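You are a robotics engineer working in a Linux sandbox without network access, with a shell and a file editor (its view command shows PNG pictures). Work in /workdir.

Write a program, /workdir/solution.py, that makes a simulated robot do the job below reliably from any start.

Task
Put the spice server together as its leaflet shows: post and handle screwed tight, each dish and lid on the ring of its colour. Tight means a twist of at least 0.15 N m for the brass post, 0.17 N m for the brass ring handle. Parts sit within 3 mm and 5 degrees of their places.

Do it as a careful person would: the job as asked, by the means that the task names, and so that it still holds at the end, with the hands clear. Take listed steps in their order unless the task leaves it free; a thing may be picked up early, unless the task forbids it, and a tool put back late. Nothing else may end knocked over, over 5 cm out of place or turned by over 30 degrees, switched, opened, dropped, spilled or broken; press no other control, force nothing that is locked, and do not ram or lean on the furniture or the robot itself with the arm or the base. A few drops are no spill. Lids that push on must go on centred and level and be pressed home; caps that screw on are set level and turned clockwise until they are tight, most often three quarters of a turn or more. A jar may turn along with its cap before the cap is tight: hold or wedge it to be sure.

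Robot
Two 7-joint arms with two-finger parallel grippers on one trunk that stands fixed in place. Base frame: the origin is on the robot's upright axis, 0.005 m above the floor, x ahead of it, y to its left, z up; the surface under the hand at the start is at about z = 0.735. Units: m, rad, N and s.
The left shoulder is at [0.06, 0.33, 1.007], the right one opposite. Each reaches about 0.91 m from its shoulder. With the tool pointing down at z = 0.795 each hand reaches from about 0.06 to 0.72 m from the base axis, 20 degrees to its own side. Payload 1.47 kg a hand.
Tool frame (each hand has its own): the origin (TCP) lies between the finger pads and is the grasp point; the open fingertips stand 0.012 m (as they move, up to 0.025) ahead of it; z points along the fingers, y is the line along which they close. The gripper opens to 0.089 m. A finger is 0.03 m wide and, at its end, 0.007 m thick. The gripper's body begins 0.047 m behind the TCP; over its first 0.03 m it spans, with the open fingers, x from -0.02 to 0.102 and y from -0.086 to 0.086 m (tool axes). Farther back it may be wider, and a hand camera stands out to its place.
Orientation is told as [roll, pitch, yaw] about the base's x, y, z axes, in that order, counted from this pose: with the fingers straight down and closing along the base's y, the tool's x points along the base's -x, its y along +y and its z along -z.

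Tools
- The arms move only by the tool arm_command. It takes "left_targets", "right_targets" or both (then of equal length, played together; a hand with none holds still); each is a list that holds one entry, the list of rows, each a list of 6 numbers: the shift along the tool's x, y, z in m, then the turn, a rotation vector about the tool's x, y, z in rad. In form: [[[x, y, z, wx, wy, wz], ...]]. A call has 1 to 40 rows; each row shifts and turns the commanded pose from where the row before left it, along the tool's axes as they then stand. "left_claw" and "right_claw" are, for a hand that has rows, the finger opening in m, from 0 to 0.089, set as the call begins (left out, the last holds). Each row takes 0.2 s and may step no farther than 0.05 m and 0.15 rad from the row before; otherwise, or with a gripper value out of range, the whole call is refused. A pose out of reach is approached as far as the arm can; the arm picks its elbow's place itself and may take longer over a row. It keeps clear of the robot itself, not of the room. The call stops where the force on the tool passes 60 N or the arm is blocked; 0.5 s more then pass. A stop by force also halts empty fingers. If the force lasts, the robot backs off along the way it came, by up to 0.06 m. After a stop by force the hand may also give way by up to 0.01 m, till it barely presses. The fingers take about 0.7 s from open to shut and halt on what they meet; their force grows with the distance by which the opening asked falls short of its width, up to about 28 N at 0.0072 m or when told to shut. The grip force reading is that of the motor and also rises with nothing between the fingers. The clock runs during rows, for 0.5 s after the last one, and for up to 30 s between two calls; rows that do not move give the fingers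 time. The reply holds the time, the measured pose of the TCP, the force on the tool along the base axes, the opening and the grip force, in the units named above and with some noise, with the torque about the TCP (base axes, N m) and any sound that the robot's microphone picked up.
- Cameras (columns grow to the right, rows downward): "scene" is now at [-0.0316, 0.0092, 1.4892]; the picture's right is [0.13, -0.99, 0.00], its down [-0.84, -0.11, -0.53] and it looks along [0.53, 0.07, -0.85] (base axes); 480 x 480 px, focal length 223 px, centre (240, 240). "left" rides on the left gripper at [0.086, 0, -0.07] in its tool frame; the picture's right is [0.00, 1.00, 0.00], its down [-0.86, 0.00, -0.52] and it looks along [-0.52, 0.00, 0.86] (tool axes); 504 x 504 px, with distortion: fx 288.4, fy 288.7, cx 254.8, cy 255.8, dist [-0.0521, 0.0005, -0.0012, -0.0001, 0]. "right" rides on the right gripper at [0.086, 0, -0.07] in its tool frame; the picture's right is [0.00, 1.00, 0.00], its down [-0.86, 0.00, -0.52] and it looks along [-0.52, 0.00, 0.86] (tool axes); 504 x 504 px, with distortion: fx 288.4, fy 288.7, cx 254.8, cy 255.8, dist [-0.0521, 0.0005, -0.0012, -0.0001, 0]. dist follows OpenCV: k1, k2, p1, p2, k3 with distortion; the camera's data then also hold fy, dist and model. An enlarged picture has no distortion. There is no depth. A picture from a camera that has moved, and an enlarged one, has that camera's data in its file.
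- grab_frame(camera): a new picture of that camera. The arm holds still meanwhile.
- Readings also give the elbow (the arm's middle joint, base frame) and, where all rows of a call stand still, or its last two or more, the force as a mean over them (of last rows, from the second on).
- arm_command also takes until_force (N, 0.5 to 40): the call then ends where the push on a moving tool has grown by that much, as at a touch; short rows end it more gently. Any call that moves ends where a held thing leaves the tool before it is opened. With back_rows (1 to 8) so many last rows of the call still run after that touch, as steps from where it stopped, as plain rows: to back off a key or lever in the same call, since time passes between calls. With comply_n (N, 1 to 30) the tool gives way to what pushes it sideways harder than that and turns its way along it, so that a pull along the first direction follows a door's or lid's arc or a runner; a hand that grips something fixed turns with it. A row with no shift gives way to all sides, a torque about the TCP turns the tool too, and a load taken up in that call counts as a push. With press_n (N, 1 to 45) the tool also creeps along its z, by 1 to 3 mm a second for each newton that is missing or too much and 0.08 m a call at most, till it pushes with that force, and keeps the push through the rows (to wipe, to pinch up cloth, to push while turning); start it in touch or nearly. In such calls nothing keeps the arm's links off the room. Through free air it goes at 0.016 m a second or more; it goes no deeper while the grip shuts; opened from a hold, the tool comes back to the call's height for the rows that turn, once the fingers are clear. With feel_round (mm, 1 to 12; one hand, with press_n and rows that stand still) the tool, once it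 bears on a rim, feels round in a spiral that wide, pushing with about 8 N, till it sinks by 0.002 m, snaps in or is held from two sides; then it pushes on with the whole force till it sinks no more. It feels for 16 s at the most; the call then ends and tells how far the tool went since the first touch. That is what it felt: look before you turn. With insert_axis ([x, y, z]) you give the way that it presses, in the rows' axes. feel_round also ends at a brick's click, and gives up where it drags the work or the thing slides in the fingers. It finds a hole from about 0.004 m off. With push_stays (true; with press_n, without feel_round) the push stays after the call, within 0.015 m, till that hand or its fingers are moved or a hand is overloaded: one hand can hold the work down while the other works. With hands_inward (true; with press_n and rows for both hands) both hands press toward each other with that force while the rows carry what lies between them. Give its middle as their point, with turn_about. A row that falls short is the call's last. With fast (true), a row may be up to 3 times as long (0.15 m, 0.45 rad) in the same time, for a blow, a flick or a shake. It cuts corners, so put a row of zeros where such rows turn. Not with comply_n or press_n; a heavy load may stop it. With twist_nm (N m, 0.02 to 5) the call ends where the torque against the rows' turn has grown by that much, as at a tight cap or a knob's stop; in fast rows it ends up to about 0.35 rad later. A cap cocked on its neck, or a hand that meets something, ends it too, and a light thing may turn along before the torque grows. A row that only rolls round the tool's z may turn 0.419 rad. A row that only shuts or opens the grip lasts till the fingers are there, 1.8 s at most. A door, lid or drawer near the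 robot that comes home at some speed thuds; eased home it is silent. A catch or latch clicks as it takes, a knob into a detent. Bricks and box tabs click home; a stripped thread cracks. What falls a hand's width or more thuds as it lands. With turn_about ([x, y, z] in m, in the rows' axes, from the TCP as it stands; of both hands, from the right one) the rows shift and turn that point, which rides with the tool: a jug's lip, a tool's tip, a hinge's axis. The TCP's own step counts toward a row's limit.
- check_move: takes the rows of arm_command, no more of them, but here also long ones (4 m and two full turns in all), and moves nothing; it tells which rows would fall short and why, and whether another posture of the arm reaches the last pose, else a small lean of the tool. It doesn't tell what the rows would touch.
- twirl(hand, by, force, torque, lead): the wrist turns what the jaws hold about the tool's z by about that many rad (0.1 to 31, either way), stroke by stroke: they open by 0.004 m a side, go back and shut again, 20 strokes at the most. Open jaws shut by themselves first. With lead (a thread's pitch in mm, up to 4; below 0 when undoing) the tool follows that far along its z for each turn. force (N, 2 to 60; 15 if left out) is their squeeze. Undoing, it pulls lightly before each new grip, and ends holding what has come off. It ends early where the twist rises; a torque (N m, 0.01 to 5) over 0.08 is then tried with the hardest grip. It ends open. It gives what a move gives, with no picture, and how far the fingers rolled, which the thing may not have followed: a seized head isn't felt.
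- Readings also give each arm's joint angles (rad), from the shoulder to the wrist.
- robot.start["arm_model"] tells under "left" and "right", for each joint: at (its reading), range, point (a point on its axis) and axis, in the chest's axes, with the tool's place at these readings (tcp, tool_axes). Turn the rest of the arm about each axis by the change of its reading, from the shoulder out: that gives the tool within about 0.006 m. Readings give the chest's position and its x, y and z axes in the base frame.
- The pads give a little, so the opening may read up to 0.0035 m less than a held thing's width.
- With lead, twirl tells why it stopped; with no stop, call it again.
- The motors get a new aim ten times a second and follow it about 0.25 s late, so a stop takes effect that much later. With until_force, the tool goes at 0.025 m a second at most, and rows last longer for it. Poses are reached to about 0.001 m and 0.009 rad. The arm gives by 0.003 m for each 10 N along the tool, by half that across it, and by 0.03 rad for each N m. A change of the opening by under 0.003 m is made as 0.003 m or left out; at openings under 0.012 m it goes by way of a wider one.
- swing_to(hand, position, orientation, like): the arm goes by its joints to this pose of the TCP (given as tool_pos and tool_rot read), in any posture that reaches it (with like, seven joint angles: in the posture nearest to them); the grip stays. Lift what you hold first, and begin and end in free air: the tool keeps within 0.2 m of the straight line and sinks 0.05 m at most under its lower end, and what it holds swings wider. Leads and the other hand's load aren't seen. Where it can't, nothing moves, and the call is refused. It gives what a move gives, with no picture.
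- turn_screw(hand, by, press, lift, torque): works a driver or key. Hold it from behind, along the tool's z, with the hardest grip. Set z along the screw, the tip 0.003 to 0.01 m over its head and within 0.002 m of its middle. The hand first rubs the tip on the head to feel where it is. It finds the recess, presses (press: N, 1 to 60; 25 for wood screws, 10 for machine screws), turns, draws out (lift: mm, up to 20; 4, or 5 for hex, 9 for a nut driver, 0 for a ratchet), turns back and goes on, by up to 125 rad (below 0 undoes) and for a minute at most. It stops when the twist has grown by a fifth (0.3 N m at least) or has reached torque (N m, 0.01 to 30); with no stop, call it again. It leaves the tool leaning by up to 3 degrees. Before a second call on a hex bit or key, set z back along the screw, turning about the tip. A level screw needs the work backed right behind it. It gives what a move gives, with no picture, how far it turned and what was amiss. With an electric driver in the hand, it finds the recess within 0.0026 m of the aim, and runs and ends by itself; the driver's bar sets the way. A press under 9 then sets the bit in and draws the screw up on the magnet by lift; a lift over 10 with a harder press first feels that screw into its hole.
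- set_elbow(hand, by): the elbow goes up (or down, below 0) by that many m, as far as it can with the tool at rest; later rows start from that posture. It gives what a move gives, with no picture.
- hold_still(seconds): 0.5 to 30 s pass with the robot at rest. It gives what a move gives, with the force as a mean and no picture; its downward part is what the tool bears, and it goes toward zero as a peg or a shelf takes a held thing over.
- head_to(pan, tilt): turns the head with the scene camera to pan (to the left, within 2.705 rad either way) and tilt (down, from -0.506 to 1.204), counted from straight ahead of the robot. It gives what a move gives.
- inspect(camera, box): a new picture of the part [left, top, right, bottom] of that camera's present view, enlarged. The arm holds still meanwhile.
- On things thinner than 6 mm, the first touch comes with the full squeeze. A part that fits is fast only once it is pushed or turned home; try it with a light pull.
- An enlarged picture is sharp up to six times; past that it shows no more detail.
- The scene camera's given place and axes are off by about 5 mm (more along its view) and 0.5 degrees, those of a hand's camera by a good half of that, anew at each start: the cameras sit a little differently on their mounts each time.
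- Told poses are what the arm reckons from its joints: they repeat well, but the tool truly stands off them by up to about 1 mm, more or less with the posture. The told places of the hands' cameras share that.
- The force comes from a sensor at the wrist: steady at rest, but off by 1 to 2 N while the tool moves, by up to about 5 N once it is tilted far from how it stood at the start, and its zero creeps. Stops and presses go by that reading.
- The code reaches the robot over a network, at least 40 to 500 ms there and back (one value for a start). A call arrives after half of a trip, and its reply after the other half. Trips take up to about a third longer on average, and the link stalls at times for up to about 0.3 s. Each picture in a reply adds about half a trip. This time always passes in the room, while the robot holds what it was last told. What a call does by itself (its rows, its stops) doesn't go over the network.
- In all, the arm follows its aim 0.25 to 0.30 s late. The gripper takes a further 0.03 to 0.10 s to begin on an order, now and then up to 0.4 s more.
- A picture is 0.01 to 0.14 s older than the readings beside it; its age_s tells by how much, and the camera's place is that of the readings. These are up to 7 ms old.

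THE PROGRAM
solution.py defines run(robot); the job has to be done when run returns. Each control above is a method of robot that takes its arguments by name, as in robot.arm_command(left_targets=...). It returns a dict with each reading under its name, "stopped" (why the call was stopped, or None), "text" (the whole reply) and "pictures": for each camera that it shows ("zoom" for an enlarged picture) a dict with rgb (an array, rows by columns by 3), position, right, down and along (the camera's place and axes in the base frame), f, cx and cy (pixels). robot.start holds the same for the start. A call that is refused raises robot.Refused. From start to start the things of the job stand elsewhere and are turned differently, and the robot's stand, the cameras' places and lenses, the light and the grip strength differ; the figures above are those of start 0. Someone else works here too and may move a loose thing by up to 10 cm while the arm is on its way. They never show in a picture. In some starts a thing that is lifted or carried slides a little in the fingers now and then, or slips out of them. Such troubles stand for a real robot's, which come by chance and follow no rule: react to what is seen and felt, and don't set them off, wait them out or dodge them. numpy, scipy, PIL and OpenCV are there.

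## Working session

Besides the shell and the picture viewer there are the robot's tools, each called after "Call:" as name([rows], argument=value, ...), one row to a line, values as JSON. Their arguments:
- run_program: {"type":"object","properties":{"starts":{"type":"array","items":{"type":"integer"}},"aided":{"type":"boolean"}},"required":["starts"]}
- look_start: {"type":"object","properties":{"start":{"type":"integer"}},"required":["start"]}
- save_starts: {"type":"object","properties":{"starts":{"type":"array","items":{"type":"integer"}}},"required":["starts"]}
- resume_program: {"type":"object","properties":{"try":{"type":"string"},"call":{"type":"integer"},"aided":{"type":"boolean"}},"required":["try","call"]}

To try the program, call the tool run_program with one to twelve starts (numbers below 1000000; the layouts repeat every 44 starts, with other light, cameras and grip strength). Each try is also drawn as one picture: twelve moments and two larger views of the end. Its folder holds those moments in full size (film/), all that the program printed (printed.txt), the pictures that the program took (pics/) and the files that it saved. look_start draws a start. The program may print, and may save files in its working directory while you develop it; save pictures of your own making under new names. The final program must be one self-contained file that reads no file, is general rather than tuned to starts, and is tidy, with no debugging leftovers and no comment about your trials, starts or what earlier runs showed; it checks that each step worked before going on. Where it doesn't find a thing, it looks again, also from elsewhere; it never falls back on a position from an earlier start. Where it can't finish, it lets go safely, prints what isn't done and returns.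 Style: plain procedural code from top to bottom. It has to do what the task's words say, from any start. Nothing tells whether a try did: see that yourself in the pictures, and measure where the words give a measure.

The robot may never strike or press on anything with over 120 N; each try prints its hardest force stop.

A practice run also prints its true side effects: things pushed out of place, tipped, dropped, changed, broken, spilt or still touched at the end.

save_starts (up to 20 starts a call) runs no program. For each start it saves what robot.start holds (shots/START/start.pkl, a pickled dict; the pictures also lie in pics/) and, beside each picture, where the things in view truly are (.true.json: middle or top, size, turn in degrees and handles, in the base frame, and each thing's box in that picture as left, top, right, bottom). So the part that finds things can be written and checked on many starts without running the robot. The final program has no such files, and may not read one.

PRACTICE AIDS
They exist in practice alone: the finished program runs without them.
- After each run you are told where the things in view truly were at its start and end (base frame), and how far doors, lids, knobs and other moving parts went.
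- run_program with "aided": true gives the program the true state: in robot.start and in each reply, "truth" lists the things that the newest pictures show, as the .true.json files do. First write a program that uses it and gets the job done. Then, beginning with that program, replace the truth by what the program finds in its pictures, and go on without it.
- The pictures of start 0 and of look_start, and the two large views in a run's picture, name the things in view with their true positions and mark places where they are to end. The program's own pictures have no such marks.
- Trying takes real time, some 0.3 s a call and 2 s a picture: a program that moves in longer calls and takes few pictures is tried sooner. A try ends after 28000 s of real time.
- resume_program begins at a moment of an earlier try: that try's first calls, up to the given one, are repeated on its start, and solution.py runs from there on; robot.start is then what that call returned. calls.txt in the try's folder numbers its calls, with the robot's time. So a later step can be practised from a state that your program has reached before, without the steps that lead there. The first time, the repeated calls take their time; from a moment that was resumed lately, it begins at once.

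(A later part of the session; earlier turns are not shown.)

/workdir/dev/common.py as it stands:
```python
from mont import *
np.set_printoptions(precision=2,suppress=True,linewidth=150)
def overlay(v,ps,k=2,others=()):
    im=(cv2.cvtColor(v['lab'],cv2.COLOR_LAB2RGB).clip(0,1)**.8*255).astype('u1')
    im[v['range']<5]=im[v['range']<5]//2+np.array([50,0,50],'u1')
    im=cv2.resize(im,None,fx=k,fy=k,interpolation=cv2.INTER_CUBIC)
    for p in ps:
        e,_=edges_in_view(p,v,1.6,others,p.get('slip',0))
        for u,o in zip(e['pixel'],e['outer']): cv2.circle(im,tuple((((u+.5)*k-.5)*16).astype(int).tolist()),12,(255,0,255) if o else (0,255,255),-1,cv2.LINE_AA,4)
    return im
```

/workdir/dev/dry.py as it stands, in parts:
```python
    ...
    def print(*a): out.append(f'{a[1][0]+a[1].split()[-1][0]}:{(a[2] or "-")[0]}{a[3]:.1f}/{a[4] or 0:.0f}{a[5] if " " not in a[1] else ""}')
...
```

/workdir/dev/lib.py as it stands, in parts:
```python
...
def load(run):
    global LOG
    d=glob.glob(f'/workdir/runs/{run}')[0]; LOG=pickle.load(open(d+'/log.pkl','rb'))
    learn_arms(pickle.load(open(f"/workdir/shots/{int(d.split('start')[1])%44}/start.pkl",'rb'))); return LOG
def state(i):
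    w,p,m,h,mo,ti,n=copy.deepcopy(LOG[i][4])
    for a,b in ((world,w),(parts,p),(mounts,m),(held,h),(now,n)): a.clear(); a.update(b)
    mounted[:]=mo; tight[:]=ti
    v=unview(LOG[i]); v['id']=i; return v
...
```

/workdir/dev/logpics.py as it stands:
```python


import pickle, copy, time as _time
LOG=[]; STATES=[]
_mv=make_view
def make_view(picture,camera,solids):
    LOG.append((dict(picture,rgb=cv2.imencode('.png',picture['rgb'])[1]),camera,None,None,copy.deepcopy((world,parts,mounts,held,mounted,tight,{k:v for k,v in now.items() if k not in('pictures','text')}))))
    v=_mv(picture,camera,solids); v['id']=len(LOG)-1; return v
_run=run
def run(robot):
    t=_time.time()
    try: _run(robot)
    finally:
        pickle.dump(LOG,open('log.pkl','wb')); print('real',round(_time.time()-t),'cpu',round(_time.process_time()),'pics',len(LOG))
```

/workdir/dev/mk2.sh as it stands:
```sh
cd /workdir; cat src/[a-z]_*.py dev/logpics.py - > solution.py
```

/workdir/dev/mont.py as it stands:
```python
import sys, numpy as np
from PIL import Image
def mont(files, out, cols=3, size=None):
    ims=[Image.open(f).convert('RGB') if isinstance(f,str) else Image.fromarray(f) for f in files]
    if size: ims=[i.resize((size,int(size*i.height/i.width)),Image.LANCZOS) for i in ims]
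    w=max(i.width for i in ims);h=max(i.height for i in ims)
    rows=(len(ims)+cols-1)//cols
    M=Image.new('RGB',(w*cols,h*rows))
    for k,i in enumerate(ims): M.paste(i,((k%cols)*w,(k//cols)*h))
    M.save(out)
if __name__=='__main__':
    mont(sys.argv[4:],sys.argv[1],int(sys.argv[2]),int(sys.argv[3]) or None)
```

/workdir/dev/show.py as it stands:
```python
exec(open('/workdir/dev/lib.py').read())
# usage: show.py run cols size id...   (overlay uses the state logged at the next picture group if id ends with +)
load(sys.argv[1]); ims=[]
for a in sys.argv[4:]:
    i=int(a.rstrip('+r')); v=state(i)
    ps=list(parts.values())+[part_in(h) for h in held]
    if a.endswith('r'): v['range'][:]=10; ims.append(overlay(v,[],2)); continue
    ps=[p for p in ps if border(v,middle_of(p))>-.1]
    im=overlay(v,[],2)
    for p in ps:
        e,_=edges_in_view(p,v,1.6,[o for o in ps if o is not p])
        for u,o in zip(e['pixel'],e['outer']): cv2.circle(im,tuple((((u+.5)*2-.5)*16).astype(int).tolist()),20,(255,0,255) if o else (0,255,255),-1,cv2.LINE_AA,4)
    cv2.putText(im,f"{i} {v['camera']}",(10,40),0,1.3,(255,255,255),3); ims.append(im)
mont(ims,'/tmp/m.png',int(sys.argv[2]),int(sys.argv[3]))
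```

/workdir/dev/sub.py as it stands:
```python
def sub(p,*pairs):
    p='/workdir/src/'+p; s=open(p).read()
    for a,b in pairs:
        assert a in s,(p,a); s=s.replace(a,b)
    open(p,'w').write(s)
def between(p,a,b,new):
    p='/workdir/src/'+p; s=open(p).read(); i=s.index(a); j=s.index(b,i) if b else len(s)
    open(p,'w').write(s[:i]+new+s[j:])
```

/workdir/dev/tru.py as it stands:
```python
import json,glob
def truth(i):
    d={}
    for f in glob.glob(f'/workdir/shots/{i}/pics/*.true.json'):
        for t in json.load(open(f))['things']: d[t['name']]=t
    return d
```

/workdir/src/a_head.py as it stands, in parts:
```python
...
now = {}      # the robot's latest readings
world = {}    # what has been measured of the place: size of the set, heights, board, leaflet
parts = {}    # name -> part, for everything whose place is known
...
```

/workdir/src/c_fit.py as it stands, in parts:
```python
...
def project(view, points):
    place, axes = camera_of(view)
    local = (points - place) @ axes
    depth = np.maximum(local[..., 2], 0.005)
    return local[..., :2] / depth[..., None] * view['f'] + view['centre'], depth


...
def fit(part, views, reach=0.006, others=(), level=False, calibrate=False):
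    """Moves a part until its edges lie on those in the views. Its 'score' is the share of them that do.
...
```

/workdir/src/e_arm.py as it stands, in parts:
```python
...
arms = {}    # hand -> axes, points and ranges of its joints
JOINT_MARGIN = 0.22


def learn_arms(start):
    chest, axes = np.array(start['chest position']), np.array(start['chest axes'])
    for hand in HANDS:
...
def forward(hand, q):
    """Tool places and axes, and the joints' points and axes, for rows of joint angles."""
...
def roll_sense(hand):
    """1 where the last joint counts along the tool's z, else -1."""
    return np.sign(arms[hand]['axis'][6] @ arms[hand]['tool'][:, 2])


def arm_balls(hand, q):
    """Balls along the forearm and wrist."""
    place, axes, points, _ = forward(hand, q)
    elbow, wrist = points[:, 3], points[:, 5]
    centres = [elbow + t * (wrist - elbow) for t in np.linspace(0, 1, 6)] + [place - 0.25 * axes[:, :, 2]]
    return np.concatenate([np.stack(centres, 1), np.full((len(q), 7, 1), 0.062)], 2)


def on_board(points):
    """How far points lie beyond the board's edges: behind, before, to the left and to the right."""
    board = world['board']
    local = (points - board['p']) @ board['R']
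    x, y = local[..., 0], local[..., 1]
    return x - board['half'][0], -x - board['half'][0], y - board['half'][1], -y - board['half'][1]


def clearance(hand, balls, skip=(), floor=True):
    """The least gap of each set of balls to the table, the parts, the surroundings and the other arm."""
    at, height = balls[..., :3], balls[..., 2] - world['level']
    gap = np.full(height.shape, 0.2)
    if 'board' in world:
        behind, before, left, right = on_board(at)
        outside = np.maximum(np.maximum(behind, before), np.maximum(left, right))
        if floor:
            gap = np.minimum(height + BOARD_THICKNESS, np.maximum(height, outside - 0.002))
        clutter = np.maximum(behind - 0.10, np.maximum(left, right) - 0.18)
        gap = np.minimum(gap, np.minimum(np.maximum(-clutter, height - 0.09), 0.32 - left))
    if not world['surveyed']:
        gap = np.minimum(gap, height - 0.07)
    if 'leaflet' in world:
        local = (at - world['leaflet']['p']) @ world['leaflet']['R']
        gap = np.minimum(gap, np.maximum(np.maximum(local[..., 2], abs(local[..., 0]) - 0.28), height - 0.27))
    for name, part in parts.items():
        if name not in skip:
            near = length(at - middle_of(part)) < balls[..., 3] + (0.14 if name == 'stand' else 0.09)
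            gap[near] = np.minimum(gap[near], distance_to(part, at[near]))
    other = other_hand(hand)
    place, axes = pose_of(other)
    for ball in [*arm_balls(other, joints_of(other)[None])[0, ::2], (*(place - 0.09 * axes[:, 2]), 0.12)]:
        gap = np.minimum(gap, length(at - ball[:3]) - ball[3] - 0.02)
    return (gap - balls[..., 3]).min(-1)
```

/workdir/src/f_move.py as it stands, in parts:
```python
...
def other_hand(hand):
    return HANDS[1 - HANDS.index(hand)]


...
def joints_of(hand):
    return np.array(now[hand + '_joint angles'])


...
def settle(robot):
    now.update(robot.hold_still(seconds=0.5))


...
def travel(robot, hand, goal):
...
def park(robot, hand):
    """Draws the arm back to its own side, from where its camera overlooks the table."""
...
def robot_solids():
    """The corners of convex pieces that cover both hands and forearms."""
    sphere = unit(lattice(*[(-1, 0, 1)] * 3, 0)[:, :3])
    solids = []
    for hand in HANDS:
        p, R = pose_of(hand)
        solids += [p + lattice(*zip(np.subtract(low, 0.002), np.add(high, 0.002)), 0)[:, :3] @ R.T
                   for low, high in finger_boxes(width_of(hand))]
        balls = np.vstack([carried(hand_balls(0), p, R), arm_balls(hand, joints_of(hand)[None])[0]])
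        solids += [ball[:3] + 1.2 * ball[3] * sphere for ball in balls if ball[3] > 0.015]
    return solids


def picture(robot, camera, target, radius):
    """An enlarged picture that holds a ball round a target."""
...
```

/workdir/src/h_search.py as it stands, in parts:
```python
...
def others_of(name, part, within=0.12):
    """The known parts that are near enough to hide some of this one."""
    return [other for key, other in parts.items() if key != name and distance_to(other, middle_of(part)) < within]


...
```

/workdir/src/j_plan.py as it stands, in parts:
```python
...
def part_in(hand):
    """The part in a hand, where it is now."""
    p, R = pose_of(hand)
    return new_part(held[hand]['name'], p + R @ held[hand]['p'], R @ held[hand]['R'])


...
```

View /tmp/m.png

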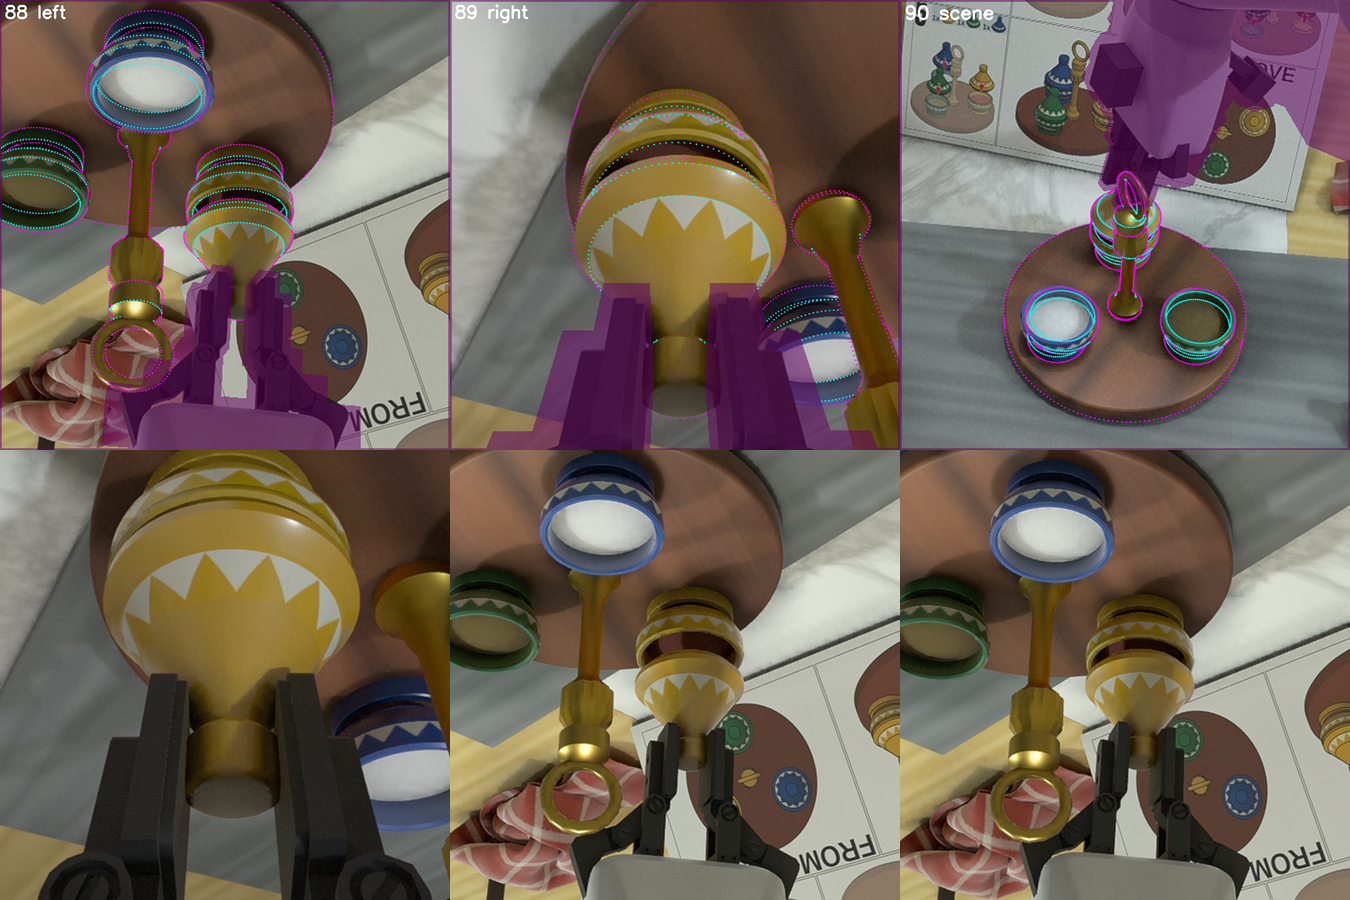

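```bash
cd /workdir && python3 -c "
import sys; sys.path.insert(0,'dev')
from tru import truth
T=truth(17)
for n in ('small blue cone lid','blue salt dish','round cedar stand'): print(T[n])
"; python3 dev/show.py 021_start1 3 400 51 52 53 72 73 74; sed -n '/^blue dish/,/^yellow lid/p' runs/021_start17/printed.txt | cut -c1-160
```

```text
{'name': 'small blue cone lid', 'centre': [0.363, -0.076, 0.771], 'size': [0.062, 0.062, 0.058], 'yaw': 177.0, 'tilt': 0, 'foot_top_z': [0.742, 0.8], 'box': [53, 57, 118, 121]}
{'name': 'blue salt dish', 'centre': [0.493, 0.273, 0.759], 'size': [0.062, 0.062, 0.034], 'yaw': -134.0, 'tilt': 0, 'foot_top_z': [0.742, 0.777], 'box': [356, 180, 409, 230]}
{'name': 'round cedar stand', 'centre': [0.542, 0.001, 0.76], 'size': [0.215, 0.215, 0.036], 'yaw': -14.0, 'tilt': 0, 'foot_top_z': [0.742, 0.779], 'box': [96, 154, 253, 297]}
blue dish 591.2
  plan blue dish right 0.83 -26.0 (62, 76)
    refit blue dish 0.87 0.96 1.0 [ 0.3 -0.5 -1.1] 0.6 71
    refit blue dish 0.87 0.96 1.0 [ 0. -0.  0.] 0.0 71
    refit blue dish 0.82 0.94 1.0 [-0.1  0.  -0.1] 0.1 72
    refit blue dish 0.85 0.95 2.0 [ 0.1 -0.   0.1] 0.0 72
    refit blue dish 0.9 0.84 0.68 [-0.5  0.9 -0.1] 0.1 73
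REFUSED right [0.76 1.38 0.14 0.2  0.15 1.9  0.77] [ 0.85  0.83 -0.    1.12 -0.29  1.53 -0.67] [[0.50475084 0.0650453  0.86035494]] it found no way there; nothi
    refit stand 0.85 0.78 1.28 [-0.2  0.2  0.2] 0.1 76
    refit blue dish 0.84 0.85 1.0 [-0.   0.9 -0.1] 1.1 76
   line up [ 0.1  0.8 46. ] 1.3
    refit stand 0.85 0.8 0.67 [-0.1  0.   0.1] 0.0 79
    refit blue dish 0.8 0.86 1.19 [0.2 0.4 0.1] 0.2 79
   line up [ 0.   0.5 -0.1] 0.4
   lowered [ 0.3 -0.3 -0.3] stopped in row 11 (right hand): the force on the tool changed by as much as was asked; the commanded pose now lies on the row's line
    refit blue dish 0.78 0.77 0.42 [ 0.1 -2.  -0.8] 0.6 80
   seated [ 0.4 -2.3 -1.1] 0.8
    refit blue dish 0.69 0.78 0.83 [-0.1 -0.5 -0.5] 3.9 81
   released [ 0.3 -2.8 -1.6] 3.1
yellow lid 648.5
```

View /tmp/m.png

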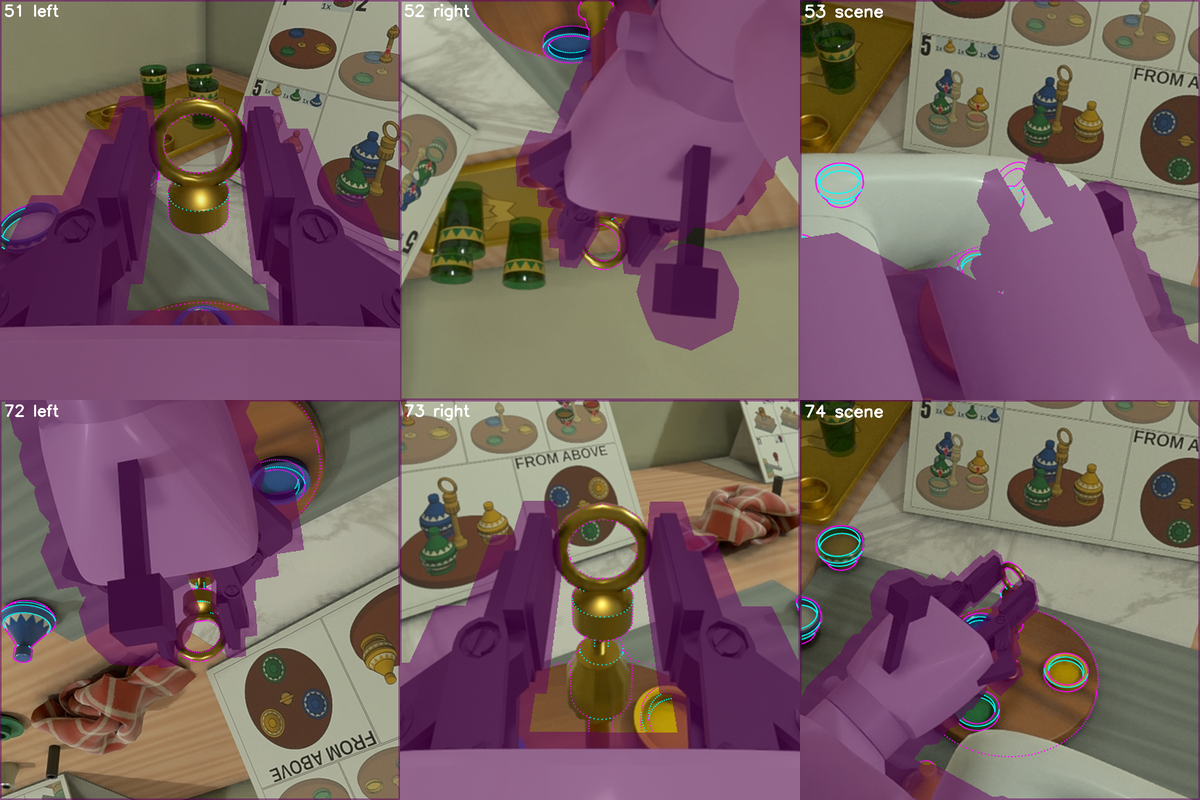

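```bash
cd /workdir && cat > /tmp/a.py <<'E'
exec(open('/workdir/dev/lib.py').read())
load('021_start17'); ims=[]
for i,n in ((69,'green dish'),(80,'blue dish'),(81,'blue dish'),(86,'yellow dish')):
    v=state(i); p=parts.get(n) or part_in('right'); oth=others_of(n,p)+([part_in('right')] if i==86 else [])
    f=fit(p,[v],.004,oth); print(f['score'],(f['p']-p['p'])*1e3); ims.append(overlay(v,[f],2,oth))
mont(ims,'/tmp/m.png',2,620)
E
python3 /tmp/a.py
```

```text
0.7208188256760919 [ 6.36 -0.12 -1.11]
0.7801940636642575 [ 0.12 -2.01 -0.79]
0.689457419311462 [-0.06 -0.44 -0.47]
0.8405461204011698 [ 1.2  -1.56  0.05]
```

View /tmp/m.png

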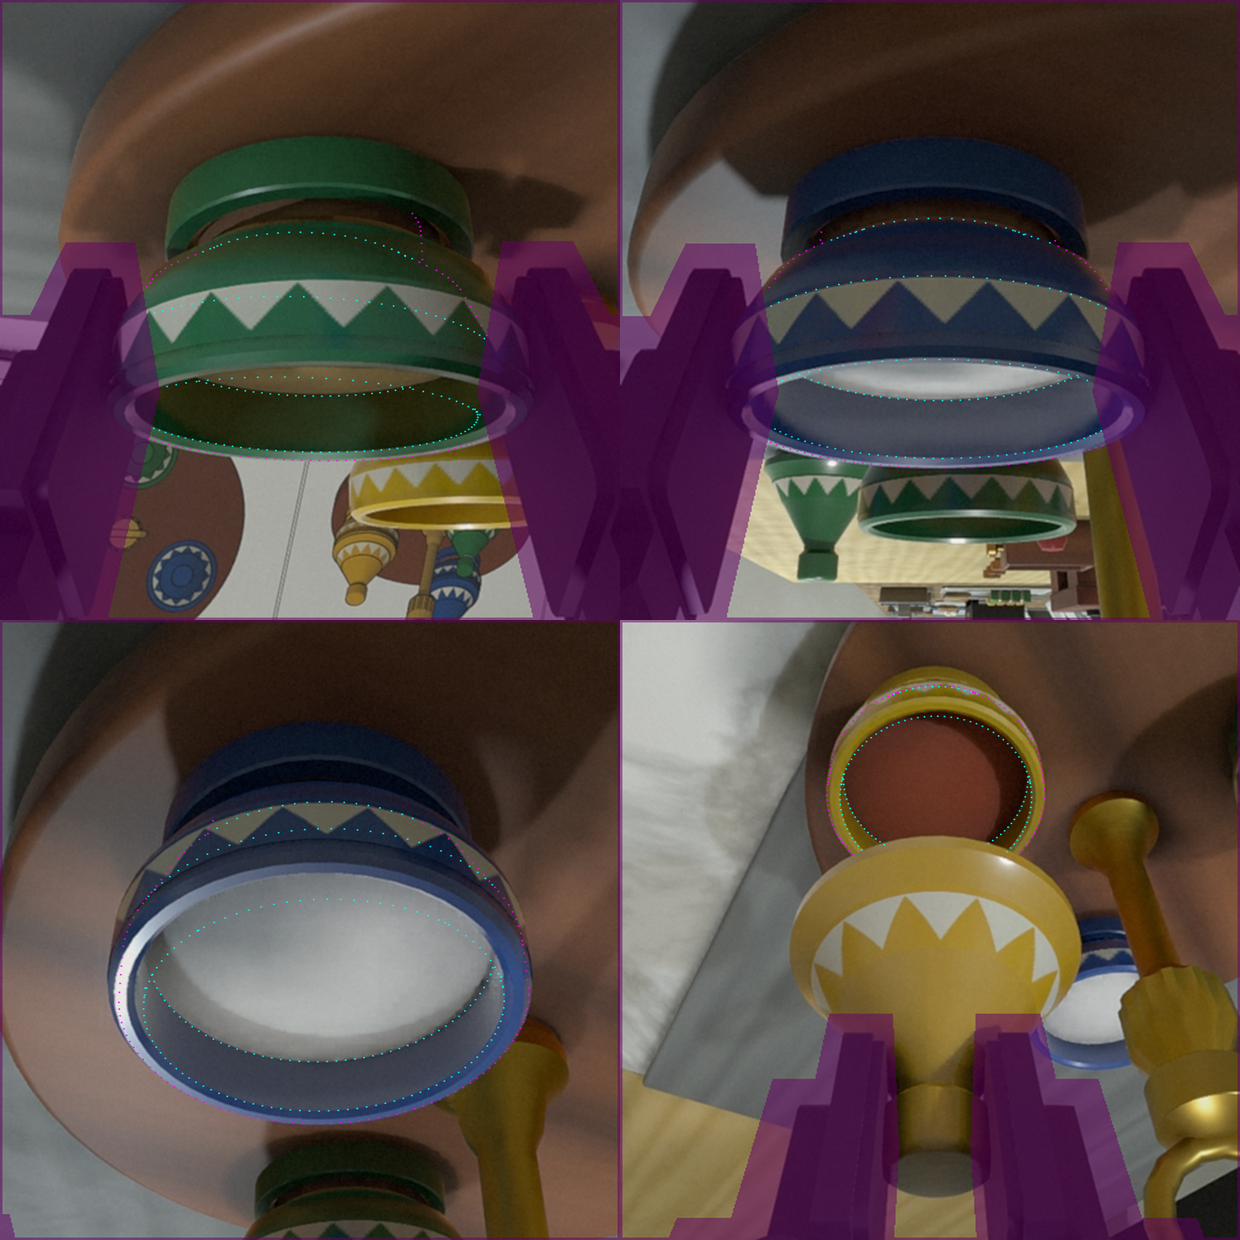

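```bash
cd /workdir && cat > /tmp/a.py <<'E'
exec(open('/workdir/dev/lib.py').read())
load('021_start1'); ims=[]
v=state(53); print(joints_of('left')); p,R,P,A=forward('left',joints_of('left')[None]); np.set_printoptions(precision=3); print(np.c_[P[0],A[0]],p)
p,R,P,A=forward('left',np.zeros((1,7))); print(np.c_[P[0],A[0]],p)
E
python3 /tmp/a.py; ls runs/021_start1/film; python3 -c "
import sys; sys.path.insert(0,'dev')
from mont import *
import glob,cv2
fs=sorted(glob.glob('runs/021_start1/film/*'))
mont([cv2.imread(f)[...,::-1] for f in fs[-3:]+fs[8:9]],'/tmp/m.png',2,600)"
```

```text
[ 1.41  0.68 -0.48  2.04 -1.39  1.6   2.61]
[[ 0.06   0.33   1.007  0.     0.    -1.   ]
 [ 0.06   0.33   1.007  0.987  0.162  0.   ]
 [ 0.09   0.148  1.235 -0.102  0.62  -0.778]
 [ 0.12   0.117  1.206  0.818  0.497  0.289]
 [ 0.304 -0.038  0.949 -0.459  0.263  0.849]
 [ 0.304 -0.038  0.949  0.487 -0.725  0.487]
 [ 0.411  0.007  0.908 -0.728 -0.645 -0.233]] [[0.52  0.103 0.943]]
[[ 0.06   0.33   1.007  0.     0.    -1.   ]
 [ 0.06   0.33   1.007  0.     1.     0.   ]
 [ 0.06   0.33   1.3    0.    -0.    -1.   ]
 [ 0.113  0.33   1.3    0.     1.    -0.   ]
 [ 0.035  0.33   1.643  0.    -0.    -1.   ]
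 [ 0.035  0.33   1.643  0.     1.    -0.   ]
 [-0.041  0.33   1.74   0.    -0.    -1.   ]] [[-0.041  0.33   1.889]]
00_0s.png
01_27s.png
02_49s.png
03_99s.png
04_120s.png
05_160s.png
06_198s.png
07_255s.png
08_302s.png
09_379s.png
10_444s.png
11_522s.png
```

View /tmp/m.png

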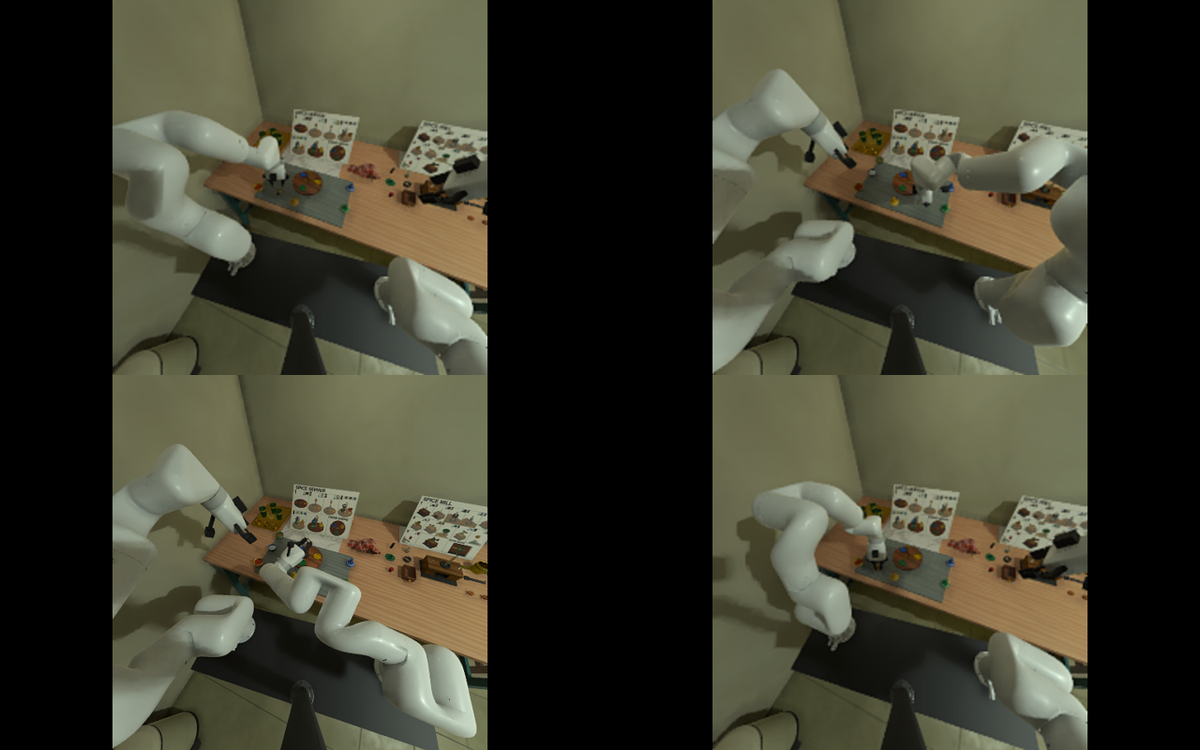

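```bash
cd /workdir && ls runs/021_start1/pics | tail -8; ls runs/021_start1/pics | wc -l; cat > /tmp/a.py <<'E'
exec(open('/workdir/dev/lib.py').read())
import json,os
load('021_start1'); ims=[]
def balls(hand,q):
    place,axes,P,A=forward(hand,q[None]); P,A=P[0],A[0]
    e,w=P[3],P[5]
    return [(e,.06,(255,0,0)),(e+.08*A[3],.012,(255,0,0)),(w,.05,(0,255,0)),(w+.08*A[5],.012,(0,255,0)),(w+.1*A[4],.05,(0,0,255)),(w+.2*A[4],.05,(0,0,255)),(w+.3*A[4],.05,(0,0,255)),(place[0]-.25*axes[0,:,2],.05,(255,255,0))]
fs=sorted(glob.glob('runs/021_start1/pics/*.png')); z=[f for f in fs if 'zoom' in f]
print(len(z),len(LOG))
for i,h in ((53,'left'),(74,'right'),(25,'left'),(62,'right')):
    state(i); f=[f for f in fs if 'scene' in f and f<z[i]] if len(z)==len(LOG) else []
    print(f[-1:])
E
python3 /tmp/a.py
```

```text
341_zoom.json
341_zoom.png
346_zoom.json
346_zoom.png
347_zoom.json
347_zoom.png
348_zoom.json
348_zoom.png
156
75 75
['runs/021_start1/pics/000_scene.png']
['runs/021_start1/pics/000_scene.png']
['runs/021_start1/pics/000_scene.png']
['runs/021_start1/pics/000_scene.png']
```

```bash
cd /workdir && cat > /tmp/x.py <<'E'
def _run(robot):
    now.update(robot.start); learn_arms(robot.start)
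    world.update(level=.75,mm=.001,surveyed=False)
    for hand,sg in (('left',1),('right',-1)):
        park(robot,other_hand(hand))
        for q in ([.6*sg,.55,0,1.5,0,.6,0],[.6*sg,.55,0,1.5,-1.57*sg,.3,0]):
            travel(robot,hand,np.array(q)); settle(robot)
            P=forward(hand,joints_of(hand)[None])[2][0]
            for c in ('scene',other_hand(hand)): picture(robot,c,(P[3]+P[6])/2,.33)
        park(robot,hand)
E
python3 - <<'E'
exec(open('/workdir/dev/lib.py').read())
load('021_start1')
for q in ([.6,.55,0,1.5,0,.6,0],[.6,.55,0,1.5,-1.57,.3,0]): print(forward('left',np.array([q]))[0])
E
sh dev/mk2.sh < /tmp/x.py
```

```text
[[ 0.66 -0.08  0.96]]
[[ 0.69 -0.1   1.02]]
```

Call:
run_program(starts=[1], aided=true)

```text
start 1: the program ran to its end; ended at 35 s after 24 calls; force stops 0; side effects: none; picture: runs/022_start1/film.png
truly, at the start (base frame, m): round cedar stand middle [0.535, 0.117, 0.761], turned -97.0 degrees; blue salt dish middle [0.55, 0.354, 0.76], turned -87.0 degrees; small blue cone lid middle [0.556, -0.145, 0.77], turned 20.0 degrees; green cumin dish middle [0.67, 0.344, 0.76], turned 27.0 degrees; small green cone lid middle [0.407, -0.122, 0.77], turned 138.0 degrees; yellow paprika dish middle [0.421, 0.393, 0.76], turned -129.0 degrees; small yellow cone lid middle [0.384, 0.161, 0.77], turned 50.0 degrees; brass post middle [0.408, -0.001, 0.758], turned 50.0 degrees; brass ring handle middle [0.366, 0.291, 0.753], turned 119.0 degrees; grey wooden board middle [0.493, 0.123, 0.739], turned -97.0 degrees
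truly, at the end (base frame, m): round cedar stand middle [0.535, 0.117, 0.761], turned -97.0 degrees; blue salt dish middle [0.55, 0.354, 0.76], turned -87.0 degrees; small blue cone lid middle [0.556, -0.145, 0.77], turned 20.0 degrees; green cumin dish middle [0.67, 0.344, 0.76], turned 27.0 degrees; small green cone lid middle [0.407, -0.122, 0.77], turned 138.0 degrees; yellow paprika dish middle [0.421, 0.393, 0.76], turned -129.0 degrees; small yellow cone lid middle [0.384, 0.161, 0.77], turned 50.0 degrees; brass post middle [0.408, -0.001, 0.758], turned 50.0 degrees; brass ring handle middle [0.366, 0.291, 0.753], turned 119.0 degrees; grey wooden board middle [0.493, 0.123, 0.739], turned -97.0 degrees
real 26 cpu 1 pics 8
```

```bash
cd /workdir && cat > /tmp/a.py <<'E'
exec(open('/workdir/dev/lib.py').read())
load('022_start1'); ims=[]
def balls(hand,q):
    place,axes,P,A=forward(hand,q[None]); P,A=P[0],A[0]
    e,w=P[3],P[5]
    return [(e+.1*A[3],.008,(255,0,0)),(w+.1*A[5],.008,(0,255,0))]+[(b[:3],b[3],(0,0,255)) for b in arm_balls(hand,q[None])[0]]
for i,h in ((0,'left'),(1,'left'),(2,'left'),(4,'right'),(5,'right'),(7,'right')):
    v=state(i); v['range'][:]=10; im=overlay(v,[],2)
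    for c,r,col in balls(h,joints_of(h)):
        u,d=project(v,c); cv2.circle(im,tuple((2*u).astype(int).tolist()),int(2*r*v['f']/d),col,2)
    ims.append(im)
mont(ims,'/tmp/m.png',3,460)
E
python3 /tmp/a.py
```

```text
(no output)
```

View /tmp/m.png

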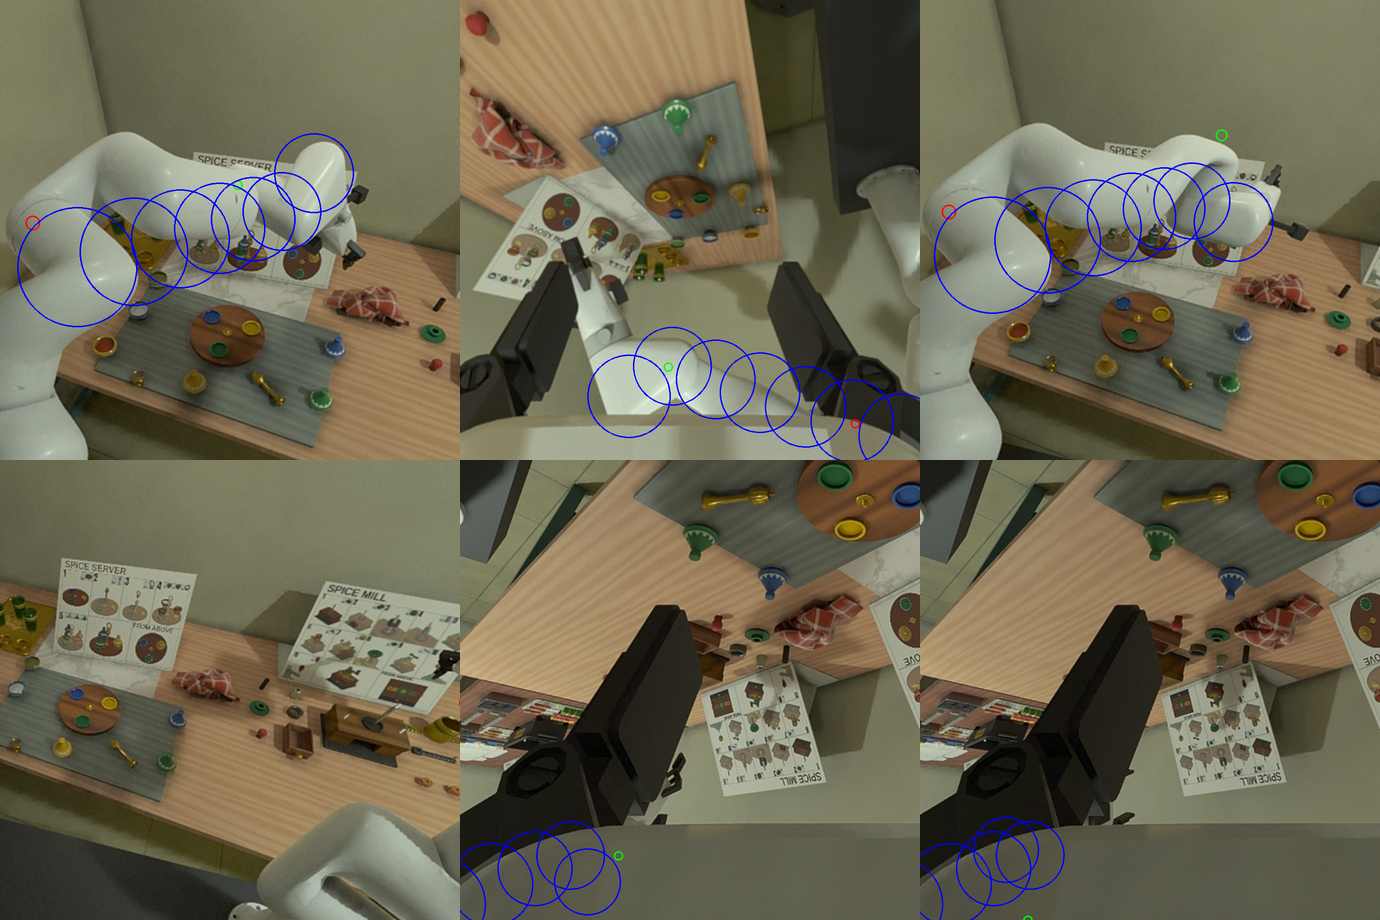

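```bash
cd /workdir && python3 - <<'E'
exec(open('dev/sub.py').read())
between('e_arm.py','def arm_balls','def on_board','''def arm_balls(hand, q):
    """Balls along the arm from its elbow to its wrist."""
    place, axes, points, hinges = forward(hand, q)
    forearm = points[:, 5:6] + FOREARM[:, :3] @ hinges[:, 3:6]
    elbow = points[:, 3:4] + [[0], [0.07]] * hinges[:, 3:4]
    centres = np.concatenate([elbow, forearm, (place - 0.25 * axes[:, :, 2])[:, None]], 1)
    return np.dstack([centres, np.tile([0.06, 0.055, *FOREARM[:, 3], 0.058], (len(q), 1))])


''')
sub('e_arm.py',("JOINT_MARGIN = 0.22\n","""JOINT_MARGIN = 0.22
# balls that fill the forearm: their offsets from the wrist along the fourth to sixth joints' axes, and radii
FOREARM = np.array([(80, 280, 0, 48), (65, 220, 0, 48), (20, 170, 0, 52), (0, 110, 0, 48), (0, 55, 45, 48),
                    (0, 0, 65, 46), (0, 0, 0, 58)]) / 1000
"""),("joints_of(other)[None])[0, ::2]","joints_of(other)[None])[0]"))
E
cat > /tmp/a.py <<'E'
exec(open('/workdir/dev/lib.py').read())
ims=[]
for r,i,h in (('022_start1',0,'left'),('022_start1',2,'left'),('021_start1',53,'left'),('021_start1',74,'right'),('021_start17',41,'right'),('021_start17',79,'right')):
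    load(r); v=state(i); im=overlay(v,[],2); ims.append(im)
mont(ims,'/tmp/m.png',3,400)
p,R,P,A=forward('right',np.zeros((1,7))); print(np.c_[P[0],A[0]],p)
E
python3 /tmp/a.py
```

```text
[[ 0.06 -0.33  1.01  0.    0.    1.  ]
 [ 0.06 -0.33  1.01  0.    1.    0.  ]
 [ 0.06 -0.33  1.3  -0.    0.    1.  ]
 [ 0.11 -0.33  1.3   0.    1.   -0.  ]
 [ 0.04 -0.33  1.64 -0.    0.    1.  ]
 [ 0.04 -0.33  1.64  0.    1.   -0.  ]
 [-0.04 -0.33  1.74 -0.    0.    1.  ]] [[-0.04 -0.33  1.89]]
```

View /tmp/m.png

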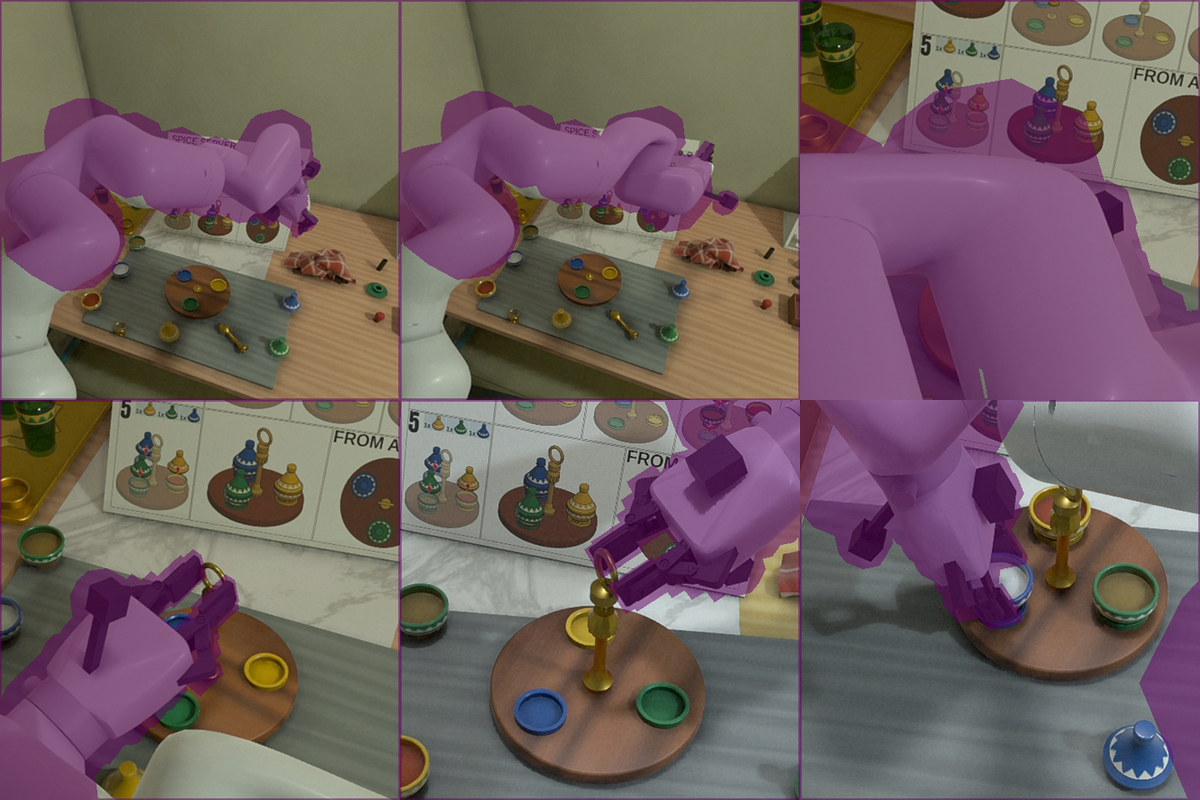

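```bash
cd /workdir && python3 - <<'E'
exec(open('dev/sub.py').read())
sub('e_arm.py',("    forearm = points[:, 5:6] + FOREARM[:, :3] @ hinges[:, 3:6]\n","    forearm = points[:, 5:6] + FOREARM[:, :3] * [1, -roll_sense(hand), 1] @ hinges[:, 3:6]\n"))
E
cat > /tmp/a.py <<'E'
exec(open('/workdir/dev/lib.py').read())
ims=[]
for r,i,h in (('021_start1',53,'left'),('021_start1',74,'right'),('021_start17',79,'right')):
    load(r); v=state(i); im=overlay(v,[],2); ims.append(im)
mont(ims,'/tmp/m.png',3,330)
print(roll_sense('left'),roll_sense('right'))
E
python3 /tmp/a.py
```

```text
-1.0 1.0
```

View /tmp/m.png

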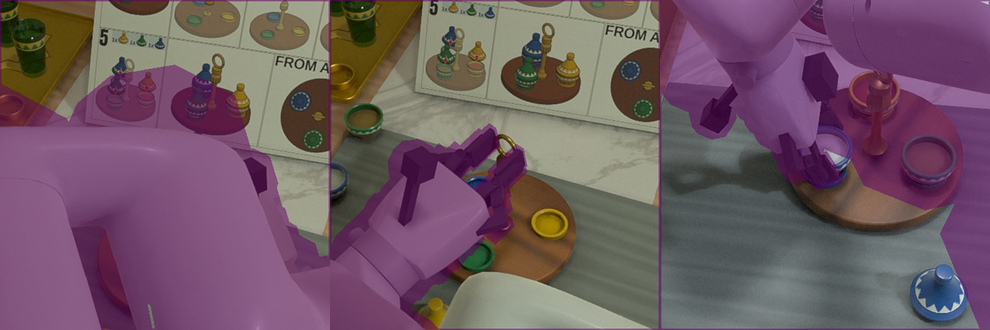

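```bash
cd /workdir && python3 - <<'E'
exec(open('dev/sub.py').read())
sub('e_arm.py',("    forearm = points[:, 5:6] + FOREARM[:, :3] * [1, -roll_sense(hand), 1] @ hinges[:, 3:6]\n","    hinges = -roll_sense(hand) * hinges    # the arms mirror each other\n    forearm = points[:, 5:6] + FOREARM[:, :3] @ hinges[:, 3:6]\n"))
sub('f_move.py',("1.2 * ball[3] * sphere","(ball[3] + 0.004) * sphere"))
E
python3 /tmp/a.py
```

```text
-1.0 1.0
```

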